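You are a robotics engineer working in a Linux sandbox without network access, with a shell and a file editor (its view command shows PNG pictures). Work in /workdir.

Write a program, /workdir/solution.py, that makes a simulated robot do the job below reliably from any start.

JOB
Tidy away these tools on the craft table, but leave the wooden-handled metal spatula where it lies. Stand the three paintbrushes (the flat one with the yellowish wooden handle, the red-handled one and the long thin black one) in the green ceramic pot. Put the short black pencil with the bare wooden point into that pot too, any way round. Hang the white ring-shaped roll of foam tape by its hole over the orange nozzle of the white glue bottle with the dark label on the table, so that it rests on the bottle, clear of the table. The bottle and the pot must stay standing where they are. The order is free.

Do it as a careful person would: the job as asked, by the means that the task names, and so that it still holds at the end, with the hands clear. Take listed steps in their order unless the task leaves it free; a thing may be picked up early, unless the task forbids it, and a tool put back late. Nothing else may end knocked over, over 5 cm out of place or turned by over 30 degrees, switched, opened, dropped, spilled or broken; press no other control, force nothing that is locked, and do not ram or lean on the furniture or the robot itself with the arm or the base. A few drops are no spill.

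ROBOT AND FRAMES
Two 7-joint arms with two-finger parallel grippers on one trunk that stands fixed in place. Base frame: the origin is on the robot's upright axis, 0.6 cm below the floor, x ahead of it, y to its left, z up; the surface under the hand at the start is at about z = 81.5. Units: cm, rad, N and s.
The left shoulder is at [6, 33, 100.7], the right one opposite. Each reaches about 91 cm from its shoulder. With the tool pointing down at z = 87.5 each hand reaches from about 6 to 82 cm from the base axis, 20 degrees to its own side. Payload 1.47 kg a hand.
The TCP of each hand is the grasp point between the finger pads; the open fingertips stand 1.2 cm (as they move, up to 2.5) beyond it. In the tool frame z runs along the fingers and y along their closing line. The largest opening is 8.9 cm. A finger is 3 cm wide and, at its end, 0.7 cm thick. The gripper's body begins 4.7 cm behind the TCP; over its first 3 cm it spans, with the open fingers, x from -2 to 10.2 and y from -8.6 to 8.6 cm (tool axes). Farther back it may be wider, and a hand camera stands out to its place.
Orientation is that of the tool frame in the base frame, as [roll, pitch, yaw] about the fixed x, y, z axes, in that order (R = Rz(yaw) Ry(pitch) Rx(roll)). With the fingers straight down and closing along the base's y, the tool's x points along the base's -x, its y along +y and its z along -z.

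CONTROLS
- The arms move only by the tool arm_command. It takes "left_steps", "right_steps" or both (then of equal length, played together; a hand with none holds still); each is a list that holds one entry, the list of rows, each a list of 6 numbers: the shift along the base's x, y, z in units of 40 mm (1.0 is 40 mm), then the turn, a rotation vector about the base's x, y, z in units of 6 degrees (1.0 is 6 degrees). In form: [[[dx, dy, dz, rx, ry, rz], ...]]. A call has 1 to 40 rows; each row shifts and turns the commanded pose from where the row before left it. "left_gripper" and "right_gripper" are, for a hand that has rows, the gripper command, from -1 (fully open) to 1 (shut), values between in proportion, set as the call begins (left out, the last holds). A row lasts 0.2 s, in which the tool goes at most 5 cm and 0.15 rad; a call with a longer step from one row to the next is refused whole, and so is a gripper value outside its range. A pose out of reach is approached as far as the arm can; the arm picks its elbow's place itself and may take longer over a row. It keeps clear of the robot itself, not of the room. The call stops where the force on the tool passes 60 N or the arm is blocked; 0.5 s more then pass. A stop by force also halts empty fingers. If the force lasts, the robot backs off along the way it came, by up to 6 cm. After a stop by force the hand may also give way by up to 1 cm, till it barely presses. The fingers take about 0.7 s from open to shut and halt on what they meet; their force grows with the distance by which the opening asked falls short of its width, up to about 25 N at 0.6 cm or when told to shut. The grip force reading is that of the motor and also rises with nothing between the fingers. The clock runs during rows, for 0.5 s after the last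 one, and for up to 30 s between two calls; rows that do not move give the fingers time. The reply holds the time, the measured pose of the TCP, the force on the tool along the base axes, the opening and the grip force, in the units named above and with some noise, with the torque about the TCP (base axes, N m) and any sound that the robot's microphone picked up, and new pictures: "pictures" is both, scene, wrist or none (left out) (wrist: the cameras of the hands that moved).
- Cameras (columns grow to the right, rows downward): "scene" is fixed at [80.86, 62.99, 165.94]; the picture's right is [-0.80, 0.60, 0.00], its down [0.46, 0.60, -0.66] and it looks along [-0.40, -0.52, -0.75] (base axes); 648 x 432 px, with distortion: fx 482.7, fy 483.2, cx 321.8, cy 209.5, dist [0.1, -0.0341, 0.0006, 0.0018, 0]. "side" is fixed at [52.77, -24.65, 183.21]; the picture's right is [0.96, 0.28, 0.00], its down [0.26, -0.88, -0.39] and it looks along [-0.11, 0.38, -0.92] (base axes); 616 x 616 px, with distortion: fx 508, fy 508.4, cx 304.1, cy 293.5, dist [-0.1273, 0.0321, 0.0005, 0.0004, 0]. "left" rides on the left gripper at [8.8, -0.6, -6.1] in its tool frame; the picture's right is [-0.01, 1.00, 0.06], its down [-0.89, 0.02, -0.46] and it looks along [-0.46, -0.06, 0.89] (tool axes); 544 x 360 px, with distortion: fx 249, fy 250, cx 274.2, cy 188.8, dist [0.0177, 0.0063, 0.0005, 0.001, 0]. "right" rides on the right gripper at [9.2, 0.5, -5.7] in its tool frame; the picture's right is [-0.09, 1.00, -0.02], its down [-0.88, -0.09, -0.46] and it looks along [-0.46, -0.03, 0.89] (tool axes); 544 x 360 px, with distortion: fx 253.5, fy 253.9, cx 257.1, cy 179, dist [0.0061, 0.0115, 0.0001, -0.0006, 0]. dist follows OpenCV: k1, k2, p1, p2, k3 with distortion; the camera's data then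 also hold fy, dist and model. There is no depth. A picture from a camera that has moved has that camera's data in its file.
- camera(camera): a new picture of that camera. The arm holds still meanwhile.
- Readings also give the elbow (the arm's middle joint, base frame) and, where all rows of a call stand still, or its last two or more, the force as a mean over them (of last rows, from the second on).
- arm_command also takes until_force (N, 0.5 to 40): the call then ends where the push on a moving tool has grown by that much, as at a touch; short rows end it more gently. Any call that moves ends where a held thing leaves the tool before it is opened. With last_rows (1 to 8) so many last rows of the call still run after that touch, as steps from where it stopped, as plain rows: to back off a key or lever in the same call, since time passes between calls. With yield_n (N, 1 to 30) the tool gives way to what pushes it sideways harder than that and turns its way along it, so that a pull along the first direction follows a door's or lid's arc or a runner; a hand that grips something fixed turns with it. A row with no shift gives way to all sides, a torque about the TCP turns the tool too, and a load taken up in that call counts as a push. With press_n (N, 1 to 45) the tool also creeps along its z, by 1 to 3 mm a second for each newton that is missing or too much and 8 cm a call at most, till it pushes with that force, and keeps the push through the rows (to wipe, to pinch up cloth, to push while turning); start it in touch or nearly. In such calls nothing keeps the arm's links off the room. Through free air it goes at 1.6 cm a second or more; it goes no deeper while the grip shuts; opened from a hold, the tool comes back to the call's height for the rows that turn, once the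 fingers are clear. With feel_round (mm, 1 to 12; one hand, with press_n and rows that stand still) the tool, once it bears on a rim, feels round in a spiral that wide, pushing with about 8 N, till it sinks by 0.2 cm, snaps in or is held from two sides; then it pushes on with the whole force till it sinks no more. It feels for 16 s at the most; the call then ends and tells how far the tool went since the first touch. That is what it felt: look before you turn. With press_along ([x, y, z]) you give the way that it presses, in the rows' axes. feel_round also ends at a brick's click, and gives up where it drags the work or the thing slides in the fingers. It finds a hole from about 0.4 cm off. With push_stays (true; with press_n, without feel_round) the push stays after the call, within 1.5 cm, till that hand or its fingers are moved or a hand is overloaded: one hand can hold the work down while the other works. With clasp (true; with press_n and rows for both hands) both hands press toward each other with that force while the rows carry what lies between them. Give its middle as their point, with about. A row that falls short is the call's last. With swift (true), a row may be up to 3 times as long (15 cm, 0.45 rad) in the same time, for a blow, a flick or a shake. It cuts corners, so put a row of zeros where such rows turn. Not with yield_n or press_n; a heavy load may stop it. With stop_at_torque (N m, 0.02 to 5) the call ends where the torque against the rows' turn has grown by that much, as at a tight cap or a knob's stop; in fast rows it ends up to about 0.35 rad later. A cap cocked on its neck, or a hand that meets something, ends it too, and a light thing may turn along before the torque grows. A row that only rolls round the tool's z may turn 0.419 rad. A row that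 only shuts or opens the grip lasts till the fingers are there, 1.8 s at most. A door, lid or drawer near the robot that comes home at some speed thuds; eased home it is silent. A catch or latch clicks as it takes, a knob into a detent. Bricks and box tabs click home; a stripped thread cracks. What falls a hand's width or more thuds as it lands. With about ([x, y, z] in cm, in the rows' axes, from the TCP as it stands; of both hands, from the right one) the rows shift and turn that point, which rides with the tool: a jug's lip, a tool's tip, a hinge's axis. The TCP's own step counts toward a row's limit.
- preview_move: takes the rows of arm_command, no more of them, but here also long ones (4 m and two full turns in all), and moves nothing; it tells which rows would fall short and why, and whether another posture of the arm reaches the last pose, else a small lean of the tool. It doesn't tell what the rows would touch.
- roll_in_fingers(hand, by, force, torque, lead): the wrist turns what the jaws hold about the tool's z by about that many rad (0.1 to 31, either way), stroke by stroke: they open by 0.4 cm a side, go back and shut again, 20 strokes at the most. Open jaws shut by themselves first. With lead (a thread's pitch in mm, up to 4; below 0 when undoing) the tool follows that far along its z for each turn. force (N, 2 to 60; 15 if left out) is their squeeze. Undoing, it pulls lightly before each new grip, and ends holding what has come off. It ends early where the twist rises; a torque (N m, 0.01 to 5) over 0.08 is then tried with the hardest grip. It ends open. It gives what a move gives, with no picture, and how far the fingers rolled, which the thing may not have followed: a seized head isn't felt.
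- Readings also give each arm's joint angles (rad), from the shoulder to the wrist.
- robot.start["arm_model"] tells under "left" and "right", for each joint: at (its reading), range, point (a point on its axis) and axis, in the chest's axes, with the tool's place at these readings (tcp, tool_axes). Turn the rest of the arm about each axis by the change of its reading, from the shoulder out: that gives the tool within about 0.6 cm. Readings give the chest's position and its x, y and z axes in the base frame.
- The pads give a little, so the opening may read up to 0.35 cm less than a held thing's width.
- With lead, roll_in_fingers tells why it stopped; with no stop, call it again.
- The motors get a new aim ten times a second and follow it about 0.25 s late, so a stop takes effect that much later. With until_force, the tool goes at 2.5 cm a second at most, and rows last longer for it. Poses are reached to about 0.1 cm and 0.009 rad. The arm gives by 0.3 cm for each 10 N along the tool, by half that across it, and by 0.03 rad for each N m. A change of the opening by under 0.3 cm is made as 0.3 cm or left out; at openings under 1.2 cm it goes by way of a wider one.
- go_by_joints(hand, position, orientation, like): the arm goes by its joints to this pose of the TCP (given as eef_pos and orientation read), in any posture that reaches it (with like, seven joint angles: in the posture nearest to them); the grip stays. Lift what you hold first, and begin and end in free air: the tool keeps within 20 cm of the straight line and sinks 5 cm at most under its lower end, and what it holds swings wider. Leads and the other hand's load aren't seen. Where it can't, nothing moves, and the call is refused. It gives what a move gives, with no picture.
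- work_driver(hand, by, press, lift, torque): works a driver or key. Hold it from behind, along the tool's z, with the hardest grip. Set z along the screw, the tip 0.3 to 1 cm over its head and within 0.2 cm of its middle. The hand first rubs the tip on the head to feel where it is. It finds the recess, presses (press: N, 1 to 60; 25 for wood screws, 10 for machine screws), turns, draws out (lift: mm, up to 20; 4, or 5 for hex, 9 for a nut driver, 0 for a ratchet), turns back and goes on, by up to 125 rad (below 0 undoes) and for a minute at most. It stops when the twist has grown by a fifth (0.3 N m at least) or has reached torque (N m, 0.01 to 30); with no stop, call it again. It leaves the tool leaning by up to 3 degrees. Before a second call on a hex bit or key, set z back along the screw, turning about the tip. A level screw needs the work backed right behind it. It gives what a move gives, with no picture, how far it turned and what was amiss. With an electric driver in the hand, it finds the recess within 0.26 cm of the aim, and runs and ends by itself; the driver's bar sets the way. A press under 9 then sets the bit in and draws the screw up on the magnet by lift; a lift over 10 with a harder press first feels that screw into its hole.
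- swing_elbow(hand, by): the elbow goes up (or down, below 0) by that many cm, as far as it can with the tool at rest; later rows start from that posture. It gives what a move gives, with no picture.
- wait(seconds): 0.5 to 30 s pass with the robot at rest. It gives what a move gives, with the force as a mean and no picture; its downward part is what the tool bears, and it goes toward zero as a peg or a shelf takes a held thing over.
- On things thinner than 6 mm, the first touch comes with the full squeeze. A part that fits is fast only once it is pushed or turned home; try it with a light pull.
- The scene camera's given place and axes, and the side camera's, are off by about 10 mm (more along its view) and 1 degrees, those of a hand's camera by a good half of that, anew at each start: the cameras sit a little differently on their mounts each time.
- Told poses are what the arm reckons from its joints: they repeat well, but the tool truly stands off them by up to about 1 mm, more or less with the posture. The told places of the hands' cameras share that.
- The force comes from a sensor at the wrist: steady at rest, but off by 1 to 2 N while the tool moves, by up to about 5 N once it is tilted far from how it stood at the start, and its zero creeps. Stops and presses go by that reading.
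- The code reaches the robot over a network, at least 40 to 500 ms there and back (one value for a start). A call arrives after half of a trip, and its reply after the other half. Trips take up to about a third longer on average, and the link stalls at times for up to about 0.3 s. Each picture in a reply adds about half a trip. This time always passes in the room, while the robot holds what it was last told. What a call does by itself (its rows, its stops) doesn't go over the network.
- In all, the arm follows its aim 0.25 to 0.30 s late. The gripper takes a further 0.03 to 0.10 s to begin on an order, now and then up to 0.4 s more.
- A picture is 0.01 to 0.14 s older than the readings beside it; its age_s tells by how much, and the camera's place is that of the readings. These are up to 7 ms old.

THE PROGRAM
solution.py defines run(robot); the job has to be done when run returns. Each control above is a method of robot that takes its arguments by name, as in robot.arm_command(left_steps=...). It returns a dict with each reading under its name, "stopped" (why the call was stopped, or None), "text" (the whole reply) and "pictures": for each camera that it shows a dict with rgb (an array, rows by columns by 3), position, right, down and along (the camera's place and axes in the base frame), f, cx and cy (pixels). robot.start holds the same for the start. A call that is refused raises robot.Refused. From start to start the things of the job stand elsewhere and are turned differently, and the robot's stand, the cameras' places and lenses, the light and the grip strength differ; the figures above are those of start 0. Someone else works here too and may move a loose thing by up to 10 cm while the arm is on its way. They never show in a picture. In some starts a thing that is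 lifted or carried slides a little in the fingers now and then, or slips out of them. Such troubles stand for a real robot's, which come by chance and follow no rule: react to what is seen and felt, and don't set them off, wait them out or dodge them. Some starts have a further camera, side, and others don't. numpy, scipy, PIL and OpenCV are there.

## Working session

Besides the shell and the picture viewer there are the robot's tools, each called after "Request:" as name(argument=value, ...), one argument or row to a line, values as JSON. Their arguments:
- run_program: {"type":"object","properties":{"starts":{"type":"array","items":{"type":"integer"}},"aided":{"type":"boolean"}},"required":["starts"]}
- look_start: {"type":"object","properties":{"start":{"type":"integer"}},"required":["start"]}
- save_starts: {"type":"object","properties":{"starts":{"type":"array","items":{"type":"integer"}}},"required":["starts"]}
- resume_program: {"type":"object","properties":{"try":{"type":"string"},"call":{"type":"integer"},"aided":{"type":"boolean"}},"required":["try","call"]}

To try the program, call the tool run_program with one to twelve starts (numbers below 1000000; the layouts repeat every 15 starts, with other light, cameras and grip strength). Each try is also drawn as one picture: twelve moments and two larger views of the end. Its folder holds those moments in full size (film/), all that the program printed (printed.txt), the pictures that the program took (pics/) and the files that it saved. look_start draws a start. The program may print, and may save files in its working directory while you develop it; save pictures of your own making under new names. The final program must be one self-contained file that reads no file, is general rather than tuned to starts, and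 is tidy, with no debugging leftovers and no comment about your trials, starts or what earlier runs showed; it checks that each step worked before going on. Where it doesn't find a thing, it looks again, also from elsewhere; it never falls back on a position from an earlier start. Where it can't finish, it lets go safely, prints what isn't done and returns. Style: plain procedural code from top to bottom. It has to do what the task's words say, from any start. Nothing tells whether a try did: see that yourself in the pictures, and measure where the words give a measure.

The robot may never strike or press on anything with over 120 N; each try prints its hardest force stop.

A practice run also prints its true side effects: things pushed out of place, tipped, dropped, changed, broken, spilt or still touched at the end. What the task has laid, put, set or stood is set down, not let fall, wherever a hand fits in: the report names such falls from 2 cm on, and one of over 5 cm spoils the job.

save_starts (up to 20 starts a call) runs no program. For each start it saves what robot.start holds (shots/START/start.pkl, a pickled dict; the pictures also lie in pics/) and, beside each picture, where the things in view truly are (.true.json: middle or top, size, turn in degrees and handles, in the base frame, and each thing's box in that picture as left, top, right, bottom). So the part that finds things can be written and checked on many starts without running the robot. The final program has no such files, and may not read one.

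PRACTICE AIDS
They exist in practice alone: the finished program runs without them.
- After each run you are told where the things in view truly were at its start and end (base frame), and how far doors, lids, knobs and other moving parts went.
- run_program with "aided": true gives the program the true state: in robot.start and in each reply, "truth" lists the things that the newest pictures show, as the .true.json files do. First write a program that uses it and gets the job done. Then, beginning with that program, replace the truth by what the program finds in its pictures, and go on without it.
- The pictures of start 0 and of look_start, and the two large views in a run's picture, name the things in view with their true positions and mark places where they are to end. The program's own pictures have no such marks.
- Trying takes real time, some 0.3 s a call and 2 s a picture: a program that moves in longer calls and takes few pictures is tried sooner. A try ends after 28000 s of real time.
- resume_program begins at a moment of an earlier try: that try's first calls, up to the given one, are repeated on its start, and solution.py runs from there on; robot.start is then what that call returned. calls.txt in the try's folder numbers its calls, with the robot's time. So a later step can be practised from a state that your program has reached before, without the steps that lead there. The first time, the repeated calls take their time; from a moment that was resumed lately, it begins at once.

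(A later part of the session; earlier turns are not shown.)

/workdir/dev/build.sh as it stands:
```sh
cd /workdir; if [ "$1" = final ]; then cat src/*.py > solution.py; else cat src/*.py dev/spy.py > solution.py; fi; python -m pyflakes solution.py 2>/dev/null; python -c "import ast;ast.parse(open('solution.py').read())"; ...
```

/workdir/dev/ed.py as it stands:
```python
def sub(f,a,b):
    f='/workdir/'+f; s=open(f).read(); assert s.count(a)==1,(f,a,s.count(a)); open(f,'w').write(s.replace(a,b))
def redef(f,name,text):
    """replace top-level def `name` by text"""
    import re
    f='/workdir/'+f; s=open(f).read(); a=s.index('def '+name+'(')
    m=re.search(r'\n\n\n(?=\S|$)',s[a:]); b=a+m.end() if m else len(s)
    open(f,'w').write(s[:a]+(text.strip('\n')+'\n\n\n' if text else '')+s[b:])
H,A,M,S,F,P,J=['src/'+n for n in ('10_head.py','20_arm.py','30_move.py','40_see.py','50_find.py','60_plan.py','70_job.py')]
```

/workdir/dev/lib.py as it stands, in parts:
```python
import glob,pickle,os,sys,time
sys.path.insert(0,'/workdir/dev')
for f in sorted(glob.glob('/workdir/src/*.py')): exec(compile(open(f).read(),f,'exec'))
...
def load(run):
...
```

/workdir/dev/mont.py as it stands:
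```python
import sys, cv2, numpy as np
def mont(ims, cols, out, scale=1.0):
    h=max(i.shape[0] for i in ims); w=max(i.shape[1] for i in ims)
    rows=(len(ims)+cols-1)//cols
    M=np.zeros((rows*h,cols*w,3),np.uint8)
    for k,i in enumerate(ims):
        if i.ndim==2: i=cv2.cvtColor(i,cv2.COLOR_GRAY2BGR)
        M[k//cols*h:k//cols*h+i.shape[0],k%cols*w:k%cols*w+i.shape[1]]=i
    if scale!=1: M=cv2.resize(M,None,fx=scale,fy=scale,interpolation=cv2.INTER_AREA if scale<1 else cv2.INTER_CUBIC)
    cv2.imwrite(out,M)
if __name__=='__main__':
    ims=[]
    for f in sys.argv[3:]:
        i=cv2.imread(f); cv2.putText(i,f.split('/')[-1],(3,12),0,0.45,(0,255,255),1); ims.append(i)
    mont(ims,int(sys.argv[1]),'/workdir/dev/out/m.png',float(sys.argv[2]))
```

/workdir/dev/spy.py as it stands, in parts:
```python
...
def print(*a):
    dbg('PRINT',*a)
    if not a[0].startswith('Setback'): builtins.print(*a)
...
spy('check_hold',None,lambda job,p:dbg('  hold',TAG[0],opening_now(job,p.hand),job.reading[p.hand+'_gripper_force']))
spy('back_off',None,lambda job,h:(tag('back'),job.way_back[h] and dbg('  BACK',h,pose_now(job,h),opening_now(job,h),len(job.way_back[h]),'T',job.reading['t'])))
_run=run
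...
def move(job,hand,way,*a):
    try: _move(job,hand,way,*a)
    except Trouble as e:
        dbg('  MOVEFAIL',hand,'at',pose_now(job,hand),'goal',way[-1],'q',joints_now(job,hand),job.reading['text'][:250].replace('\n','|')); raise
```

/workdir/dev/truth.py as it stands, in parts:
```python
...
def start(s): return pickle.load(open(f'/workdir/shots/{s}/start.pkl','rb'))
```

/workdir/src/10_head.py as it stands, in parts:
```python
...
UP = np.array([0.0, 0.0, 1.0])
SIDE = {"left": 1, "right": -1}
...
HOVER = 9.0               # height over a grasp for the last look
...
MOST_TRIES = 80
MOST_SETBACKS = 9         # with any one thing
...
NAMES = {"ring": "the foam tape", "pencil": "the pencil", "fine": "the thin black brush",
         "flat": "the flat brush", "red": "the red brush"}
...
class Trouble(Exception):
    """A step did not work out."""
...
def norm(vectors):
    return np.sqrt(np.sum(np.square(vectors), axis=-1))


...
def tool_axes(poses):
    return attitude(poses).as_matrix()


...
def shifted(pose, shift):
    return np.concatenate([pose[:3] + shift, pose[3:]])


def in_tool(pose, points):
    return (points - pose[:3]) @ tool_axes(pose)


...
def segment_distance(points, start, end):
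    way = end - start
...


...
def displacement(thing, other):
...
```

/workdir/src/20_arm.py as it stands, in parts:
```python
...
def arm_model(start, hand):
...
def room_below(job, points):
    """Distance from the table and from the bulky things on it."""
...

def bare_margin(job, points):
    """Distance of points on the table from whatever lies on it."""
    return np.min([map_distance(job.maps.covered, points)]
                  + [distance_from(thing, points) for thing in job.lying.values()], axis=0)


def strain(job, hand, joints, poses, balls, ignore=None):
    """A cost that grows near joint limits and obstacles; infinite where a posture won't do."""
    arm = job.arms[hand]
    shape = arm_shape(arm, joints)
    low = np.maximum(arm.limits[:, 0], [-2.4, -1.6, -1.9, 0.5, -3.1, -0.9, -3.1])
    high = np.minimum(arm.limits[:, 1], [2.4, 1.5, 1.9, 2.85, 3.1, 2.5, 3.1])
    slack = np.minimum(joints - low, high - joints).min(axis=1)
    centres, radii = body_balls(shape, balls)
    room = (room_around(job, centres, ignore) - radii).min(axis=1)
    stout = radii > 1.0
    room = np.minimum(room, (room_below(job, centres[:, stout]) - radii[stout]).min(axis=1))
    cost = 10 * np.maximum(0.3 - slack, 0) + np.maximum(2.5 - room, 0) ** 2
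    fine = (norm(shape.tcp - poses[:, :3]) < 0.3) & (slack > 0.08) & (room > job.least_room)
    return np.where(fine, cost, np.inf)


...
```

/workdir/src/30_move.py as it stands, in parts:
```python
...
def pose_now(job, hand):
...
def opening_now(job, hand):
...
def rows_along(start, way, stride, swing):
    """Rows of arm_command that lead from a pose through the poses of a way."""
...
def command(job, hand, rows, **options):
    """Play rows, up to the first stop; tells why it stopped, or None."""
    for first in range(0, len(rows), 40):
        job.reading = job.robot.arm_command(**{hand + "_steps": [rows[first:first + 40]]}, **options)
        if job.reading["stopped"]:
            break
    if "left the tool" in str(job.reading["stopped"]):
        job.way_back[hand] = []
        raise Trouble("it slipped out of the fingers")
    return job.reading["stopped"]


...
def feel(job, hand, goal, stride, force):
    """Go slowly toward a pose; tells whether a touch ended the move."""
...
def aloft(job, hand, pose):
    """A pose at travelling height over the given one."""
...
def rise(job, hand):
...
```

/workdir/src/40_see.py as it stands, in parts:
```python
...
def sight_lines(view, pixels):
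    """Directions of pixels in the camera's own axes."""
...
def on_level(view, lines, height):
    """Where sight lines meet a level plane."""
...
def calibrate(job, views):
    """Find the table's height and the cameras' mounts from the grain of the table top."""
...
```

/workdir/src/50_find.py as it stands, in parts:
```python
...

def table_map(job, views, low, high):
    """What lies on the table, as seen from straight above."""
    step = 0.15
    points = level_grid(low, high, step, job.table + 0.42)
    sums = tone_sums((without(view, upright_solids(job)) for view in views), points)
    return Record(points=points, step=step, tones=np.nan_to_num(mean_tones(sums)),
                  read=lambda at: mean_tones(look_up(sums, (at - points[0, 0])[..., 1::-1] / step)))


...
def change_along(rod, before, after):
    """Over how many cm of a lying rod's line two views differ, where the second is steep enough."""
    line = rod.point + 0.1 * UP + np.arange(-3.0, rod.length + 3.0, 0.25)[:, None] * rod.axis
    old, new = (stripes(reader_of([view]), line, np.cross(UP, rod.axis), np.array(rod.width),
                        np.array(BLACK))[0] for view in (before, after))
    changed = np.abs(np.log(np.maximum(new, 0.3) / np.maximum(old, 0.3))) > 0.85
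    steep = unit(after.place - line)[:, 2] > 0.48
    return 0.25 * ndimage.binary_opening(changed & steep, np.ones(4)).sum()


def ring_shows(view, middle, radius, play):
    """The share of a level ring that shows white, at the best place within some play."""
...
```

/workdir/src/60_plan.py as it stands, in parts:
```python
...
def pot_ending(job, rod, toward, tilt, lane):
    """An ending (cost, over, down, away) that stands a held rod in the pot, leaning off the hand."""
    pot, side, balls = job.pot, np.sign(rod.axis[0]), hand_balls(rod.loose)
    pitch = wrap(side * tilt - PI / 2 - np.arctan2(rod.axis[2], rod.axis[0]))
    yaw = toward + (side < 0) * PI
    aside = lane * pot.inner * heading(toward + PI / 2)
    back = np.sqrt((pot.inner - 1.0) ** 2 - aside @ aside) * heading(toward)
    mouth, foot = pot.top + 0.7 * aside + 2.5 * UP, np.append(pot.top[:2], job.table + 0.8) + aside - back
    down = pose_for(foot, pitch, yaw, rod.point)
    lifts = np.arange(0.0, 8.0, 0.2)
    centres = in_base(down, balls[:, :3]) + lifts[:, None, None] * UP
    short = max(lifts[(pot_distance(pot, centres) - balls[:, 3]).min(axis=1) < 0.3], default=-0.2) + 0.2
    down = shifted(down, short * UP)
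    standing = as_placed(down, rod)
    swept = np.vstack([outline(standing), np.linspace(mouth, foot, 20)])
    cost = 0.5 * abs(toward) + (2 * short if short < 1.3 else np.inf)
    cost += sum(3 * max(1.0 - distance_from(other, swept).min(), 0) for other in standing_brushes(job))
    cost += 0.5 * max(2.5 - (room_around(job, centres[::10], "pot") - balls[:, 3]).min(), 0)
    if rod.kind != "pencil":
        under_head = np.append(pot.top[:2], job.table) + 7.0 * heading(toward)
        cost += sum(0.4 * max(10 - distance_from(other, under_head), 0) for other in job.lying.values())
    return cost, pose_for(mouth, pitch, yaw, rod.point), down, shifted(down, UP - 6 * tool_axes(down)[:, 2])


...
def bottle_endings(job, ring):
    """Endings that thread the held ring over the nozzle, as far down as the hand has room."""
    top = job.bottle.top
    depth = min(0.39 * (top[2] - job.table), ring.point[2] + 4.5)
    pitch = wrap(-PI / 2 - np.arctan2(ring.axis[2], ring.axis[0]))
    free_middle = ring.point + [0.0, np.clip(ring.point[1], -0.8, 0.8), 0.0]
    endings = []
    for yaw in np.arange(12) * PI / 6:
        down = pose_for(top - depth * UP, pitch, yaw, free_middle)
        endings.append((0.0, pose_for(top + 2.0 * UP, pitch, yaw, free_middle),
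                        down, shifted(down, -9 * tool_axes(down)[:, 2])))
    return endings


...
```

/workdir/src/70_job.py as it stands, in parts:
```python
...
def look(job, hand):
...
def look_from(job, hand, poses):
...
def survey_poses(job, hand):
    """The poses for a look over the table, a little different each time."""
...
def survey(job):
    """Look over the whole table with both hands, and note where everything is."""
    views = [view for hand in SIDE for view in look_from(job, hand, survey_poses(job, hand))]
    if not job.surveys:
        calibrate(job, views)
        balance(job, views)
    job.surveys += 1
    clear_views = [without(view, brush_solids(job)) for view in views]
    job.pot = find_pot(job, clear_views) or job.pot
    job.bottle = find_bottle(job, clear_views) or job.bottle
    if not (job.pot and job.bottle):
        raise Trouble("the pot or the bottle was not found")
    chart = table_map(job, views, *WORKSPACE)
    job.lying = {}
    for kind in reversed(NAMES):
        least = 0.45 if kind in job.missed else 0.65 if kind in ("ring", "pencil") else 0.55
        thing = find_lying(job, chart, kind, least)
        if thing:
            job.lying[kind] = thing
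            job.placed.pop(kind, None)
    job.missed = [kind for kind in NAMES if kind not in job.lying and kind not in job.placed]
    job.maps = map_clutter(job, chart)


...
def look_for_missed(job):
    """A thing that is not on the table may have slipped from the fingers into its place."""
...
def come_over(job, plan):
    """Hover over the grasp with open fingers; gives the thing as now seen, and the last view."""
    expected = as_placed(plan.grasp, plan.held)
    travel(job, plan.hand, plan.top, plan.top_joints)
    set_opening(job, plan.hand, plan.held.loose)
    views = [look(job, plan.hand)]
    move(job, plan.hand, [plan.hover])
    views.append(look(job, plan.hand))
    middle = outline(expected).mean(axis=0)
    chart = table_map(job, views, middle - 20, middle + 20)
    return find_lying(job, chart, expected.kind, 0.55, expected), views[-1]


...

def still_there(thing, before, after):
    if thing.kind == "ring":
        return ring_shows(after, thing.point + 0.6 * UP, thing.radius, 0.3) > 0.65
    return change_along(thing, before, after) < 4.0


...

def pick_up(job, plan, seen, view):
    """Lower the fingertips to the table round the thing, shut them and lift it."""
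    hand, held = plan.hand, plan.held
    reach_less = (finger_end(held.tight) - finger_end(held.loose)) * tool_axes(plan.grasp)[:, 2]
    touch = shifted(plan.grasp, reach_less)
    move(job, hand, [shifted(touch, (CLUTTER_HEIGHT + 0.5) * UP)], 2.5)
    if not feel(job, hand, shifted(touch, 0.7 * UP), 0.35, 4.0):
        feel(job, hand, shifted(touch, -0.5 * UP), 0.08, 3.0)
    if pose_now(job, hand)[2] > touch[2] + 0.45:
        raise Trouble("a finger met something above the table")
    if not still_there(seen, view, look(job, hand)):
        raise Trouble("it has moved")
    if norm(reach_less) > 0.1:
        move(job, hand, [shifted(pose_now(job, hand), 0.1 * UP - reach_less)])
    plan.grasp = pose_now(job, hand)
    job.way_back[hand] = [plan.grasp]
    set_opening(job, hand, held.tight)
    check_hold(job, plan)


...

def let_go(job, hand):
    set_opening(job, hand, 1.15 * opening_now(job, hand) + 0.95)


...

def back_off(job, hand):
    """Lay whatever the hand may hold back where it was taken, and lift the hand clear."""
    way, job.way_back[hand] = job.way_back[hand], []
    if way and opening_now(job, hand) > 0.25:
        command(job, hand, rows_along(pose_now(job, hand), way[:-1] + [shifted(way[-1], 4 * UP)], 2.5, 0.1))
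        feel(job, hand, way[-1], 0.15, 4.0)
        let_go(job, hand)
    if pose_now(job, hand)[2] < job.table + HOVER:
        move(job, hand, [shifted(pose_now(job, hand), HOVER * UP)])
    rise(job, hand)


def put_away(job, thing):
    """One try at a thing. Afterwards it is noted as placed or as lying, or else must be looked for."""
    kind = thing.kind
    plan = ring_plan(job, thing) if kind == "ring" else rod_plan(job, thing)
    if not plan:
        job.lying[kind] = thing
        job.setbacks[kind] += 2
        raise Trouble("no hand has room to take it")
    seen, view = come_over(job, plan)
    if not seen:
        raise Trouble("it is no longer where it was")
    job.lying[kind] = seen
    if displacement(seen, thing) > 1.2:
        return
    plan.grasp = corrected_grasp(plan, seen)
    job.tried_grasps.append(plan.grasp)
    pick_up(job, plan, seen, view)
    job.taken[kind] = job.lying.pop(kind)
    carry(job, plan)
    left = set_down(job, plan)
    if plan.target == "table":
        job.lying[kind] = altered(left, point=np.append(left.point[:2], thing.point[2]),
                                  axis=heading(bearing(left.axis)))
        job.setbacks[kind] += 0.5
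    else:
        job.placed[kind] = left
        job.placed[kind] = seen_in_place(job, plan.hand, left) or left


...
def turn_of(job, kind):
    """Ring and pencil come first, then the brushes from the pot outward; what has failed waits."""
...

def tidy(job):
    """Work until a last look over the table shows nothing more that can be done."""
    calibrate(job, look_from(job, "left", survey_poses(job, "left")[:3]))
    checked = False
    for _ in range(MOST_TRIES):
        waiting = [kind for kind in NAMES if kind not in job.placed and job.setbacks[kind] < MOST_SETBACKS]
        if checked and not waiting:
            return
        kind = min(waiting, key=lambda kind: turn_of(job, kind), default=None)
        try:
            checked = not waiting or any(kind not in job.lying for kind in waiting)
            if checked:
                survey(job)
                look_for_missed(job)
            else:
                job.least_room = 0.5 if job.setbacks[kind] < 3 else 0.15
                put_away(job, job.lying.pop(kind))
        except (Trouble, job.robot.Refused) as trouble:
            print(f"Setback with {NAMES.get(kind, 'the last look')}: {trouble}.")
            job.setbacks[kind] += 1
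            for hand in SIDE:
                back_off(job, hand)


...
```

Request:
resume_program(
  try="016_start126",
  call=163,
)

```text
start 126: the program ran to its end; ended at 336 s after 4 calls; force stops 0; side effects: none; picture: runs/017_start126/film.png
truly, at the start (base frame, cm): paste spatula middle [73.2, 10.5, 74.1], turned -146.0 degrees; flat paintbrush middle [62.6, -20.0, 73.8], turned -96.0 degrees; brush pot middle [48.0, -15.3, 77.9], turned 118.0 degrees; soft dusting brush middle [35.6, -16.3, 73.9], turned 60.0 degrees; fine paintbrush middle [70.8, 15.8, 73.7], turned 23.0 degrees; black pencil middle [52.3, 7.0, 73.7], turned 72.0 degrees; foam tape roll middle [40.1, 7.2, 73.8], turned 90.0 degrees; glue bottle middle [48.7, 20.7, 81.2], turned -167.0 degrees
truly, at the end (base frame, cm): paste spatula middle [73.2, 10.5, 74.1], turned -146.0 degrees; flat paintbrush middle [48.5, -17.6, 82.0], turned -44.0 degrees; brush pot middle [48.0, -15.3, 77.9], turned 118.0 degrees; soft dusting brush middle [49.3, -14.4, 81.0], turned 44.0 degrees; fine paintbrush middle [49.0, -13.2, 81.8], turned 28.0 degrees; black pencil middle [48.4, -14.6, 77.3], turned 143.0 degrees; foam tape roll middle [48.8, 20.7, 83.4], turned 90.0 degrees; glue bottle middle [48.7, 20.7, 81.2], turned -167.0 degrees; small sorting dish middle [69.4, -2.3, 74.6], turned -46.0 degrees; sponge middle [71.9, -24.0, 74.9]; snow paint jar lid middle [78.4, -7.8, 79.3], turned -130.0 degrees; snow paint jar middle [78.4, -7.8, 76.3], turned -130.0 degrees; clear wrapper middle [64.9, 17.7, 74.0], its own corners [[61.8, 18.5, 73.4], [62.5, 15.7, 73.8], [67.6, 18.5, 73.4], [67.2, 19.3, 75.1]], 73% lying open; brush water jar middle [86.1, -18.1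, 77.7], turned -90.0 degrees
{'stopped': None, 'text': 'left hand would fall short: row 9 (row 9: the arm would meet the other arm; short by 0.9 cm and 0.0 rad; another posture of the arm reaches the last pose)', 'left hand would fall short': 'row 9 (row 9: the arm would meet the other arm; short by 0.9 cm and 0.0 rad; another posture of the arm reaches the last pose)'}
{'stopped': None, 'text': 'every row is in reach', 'every row is in reach': ''}
{'stopped': None, 'text': 'every row is in reach', 'every row is in reach': ''}
```

```bash
cd /workdir && cat > /tmp/e4.py <<'E'
import sys; sys.path.insert(0,'/workdir/dev')
from ed import *
sub(A,'def bare_margin(job','''def room_from_robot(job, points):
    """Distance from the robot's mast, from the arms' columns and from the plate that bears them."""
    shoulders = [arm.points[0] for arm in job.arms.values()]
    off_plate = np.maximum(points - shoulders[0] - [12.0, 0.0, -26.0], 0)[..., ::2]
    return np.min([norm(points[..., :2]) - 5.0, norm(off_plate)]
                  + [segment_distance(points, top, top - 26 * UP) - 11.0 for top in shoulders], axis=0)


def bare_margin(job''')
sub(A,'''    room = np.minimum(room, (room_below(job, centres[:, stout]) - radii[stout]).min(axis=1))
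''','''    for room_from in (room_below, room_from_robot):
        room = np.minimum(room, (room_from(job, centres[:, stout]) - radii[stout]).min(axis=1))
''')
sub(F,'def table_map(job, views, low, high):','def table_map(job, views, low, high, height=0.42):')
sub(F,'job.table + 0.42)','job.table + height)')
sub(F,'np.arange(-3.0, rod.length + 3.0, 0.25)','np.arange(-6.0, rod.length + 6.0, 0.25)')
sub(J,'middle - 20, middle + 20)','middle - 20, middle + 20, 0.65 if expected.kind == "ring" else 0.42)')
redef(J,'still_there','''
def check_unmoved(job, thing, before, after):
    """Compare the views from over the thing and from the table, unless that has misled at this place."""
    if thing.kind in job.doubted and displacement(thing, job.doubted.pop(thing.kind)) < 1.0:
        return
    if thing.kind == "ring":
        moved = ring_shows(after, thing.point + 0.6 * UP, thing.radius, 0.3) < 0.65
    else:
        moved = change_along(thing, before, after) > 2.8
    if moved:
        job.doubted[thing.kind] = thing
        raise Trouble("it seems to have moved")


def check_reach(job, plan):
    way = [plan.grasp, *plan.way, plan.down, plan.away, aloft(job, plan.hand, plan.away)]
    rows = rows_along(pose_now(job, plan.hand), way, 10.0, 0.3)[:40]
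    if "fall short" in job.robot.preview_move(**{plan.hand + "_steps": [rows]})["text"]:
        raise Trouble("the arm cannot follow the planned way")
''')
sub(J,'''    if not still_there(seen, view, look(job, hand)):
        raise Trouble("it has moved")
''','''    check_unmoved(job, seen, view, look(job, hand))
''')
sub(J,'''    pick_up(job, plan, seen, view)
''','''    check_reach(job, plan)
    pick_up(job, plan, seen, view)
''')
E
python /tmp/e4.py; cd dev; cat > p3.py <<'E'
from lib import *
st=pickle.load(open('/workdir/shots/0/start.pkl','rb')); p=st['pictures']['side']
v=Record(lens=np.array([[p['f'],0,p['cx']],[0,p['fy'],p['cy']],[0,0,1]]),distortion=np.array(p['dist']),place=np.array(p['position']),axes=np.array([p['right'],p['down'],p['along']]))
print(on_level(v,sight_lines(v,[(245,180),(105,555),(72,312),(185,212)]),74.0)); print(arm_model(st,'left').points[:2])
E
python p3.py;  grep -c . out/s3.txt; grep -E "FAIL|!|W" out/s3.txt
```

```text
[[ 15.51  46.73  74.  ]
 [ 17.4  -45.65  74.  ]
 [-11.85   0.06  74.  ]
 [  4.05  33.21  74.  ]]
[[  6.    32.99 100.71]
 [  6.    32.99 100.71]]
64
```

```bash
cd /workdir && cat > /tmp/e5.py <<'E'
import sys; sys.path.insert(0,'/workdir/dev')
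from ed import *
redef(J,'back_off','''
def back_off(job, hand):
    """Lay whatever the hand may hold back where it was taken, and lift the hand clear."""
    way = job.way_back[hand]
    if way and opening_now(job, hand) > 0.25:
        if len(way) > 1:
            command(job, hand, rows_along(pose_now(job, hand), way[:-1] + [shifted(way[-1], 4 * UP)], 2.5, 0.1))
            feel(job, hand, way[-1], 0.15, 4.0)
        let_go(job, hand)
    job.way_back[hand] = []
    pose = pose_now(job, hand)
    if job.pot and norm(pose[:3] - job.pot.top) < 7.0:
        move(job, hand, [drawn_back(pose)], 2.0)
    elif pose[2] < job.table + HOVER:
        move(job, hand, [shifted(pose, HOVER * UP)], 2.5)
    rise(job, hand)
''')
sub(J,'    job.way_back[hand] = []\n    let_go(job, hand)','    let_go(job, hand)')
sub(J,'def let_go(job, hand):\n','def let_go(job, hand):\n    job.way_back[hand] = []\n')
sub(H,'def in_tool(','''def drawn_back(pose):
    return shifted(pose, UP - 6 * tool_axes(pose)[:, 2])


def in_tool(''')
sub(P,'shifted(down, UP - 6 * tool_axes(down)[:, 2])','drawn_back(down)')
sub(P,'shifted(down, -9 * tool_axes(down)[:, 2])','drawn_back(down)')
redef(J,'tidy','''
def tidy(job):
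    """Work until a last look over the table shows nothing more that can be done."""
    surveyed = False
    for _ in range(MOST_TRIES):
        waiting = [kind for kind in NAMES if kind not in job.placed and job.setbacks[kind] < MOST_SETBACKS]
        if surveyed and not waiting:
            return
        kind = min(waiting, key=lambda kind: turn_of(job, kind), default=None)
        surveyed = not waiting or any(kind not in job.lying for kind in waiting)
        try:
            for hand in SIDE:
                back_off(job, hand)
            if surveyed:
                survey(job)
                look_for_missed(job)
            else:
                put_away(job, job.lying.pop(kind))
        except (Trouble, job.robot.Refused) as trouble:
            print(f"Setback with {'the look over the table' if surveyed else NAMES[kind]}: {trouble}.")
            job.setbacks[kind] += 1
''')
sub(J,'''    kind = thing.kind
    plan =''','''    kind = thing.kind
    job.least_room = 0.5 - 0.12 * job.setbacks[kind]
    plan =''')
sub(J,'''        tidy(job)
        for hand in SIDE:
''','''        tidy(job)
        for hand in SIDE:
            back_off(job, hand)
''')
sub(J,'''    views = [view for hand in SIDE for view in look_from''','''    if not job.surveys:
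        calibrate(job, look_from(job, "left", survey_poses(job, "left")[:3]))
    views = [view for hand in SIDE for view in look_from''')
E
python /tmp/e5.py; sh dev/build.sh
```

```text
1411 solution.py
```

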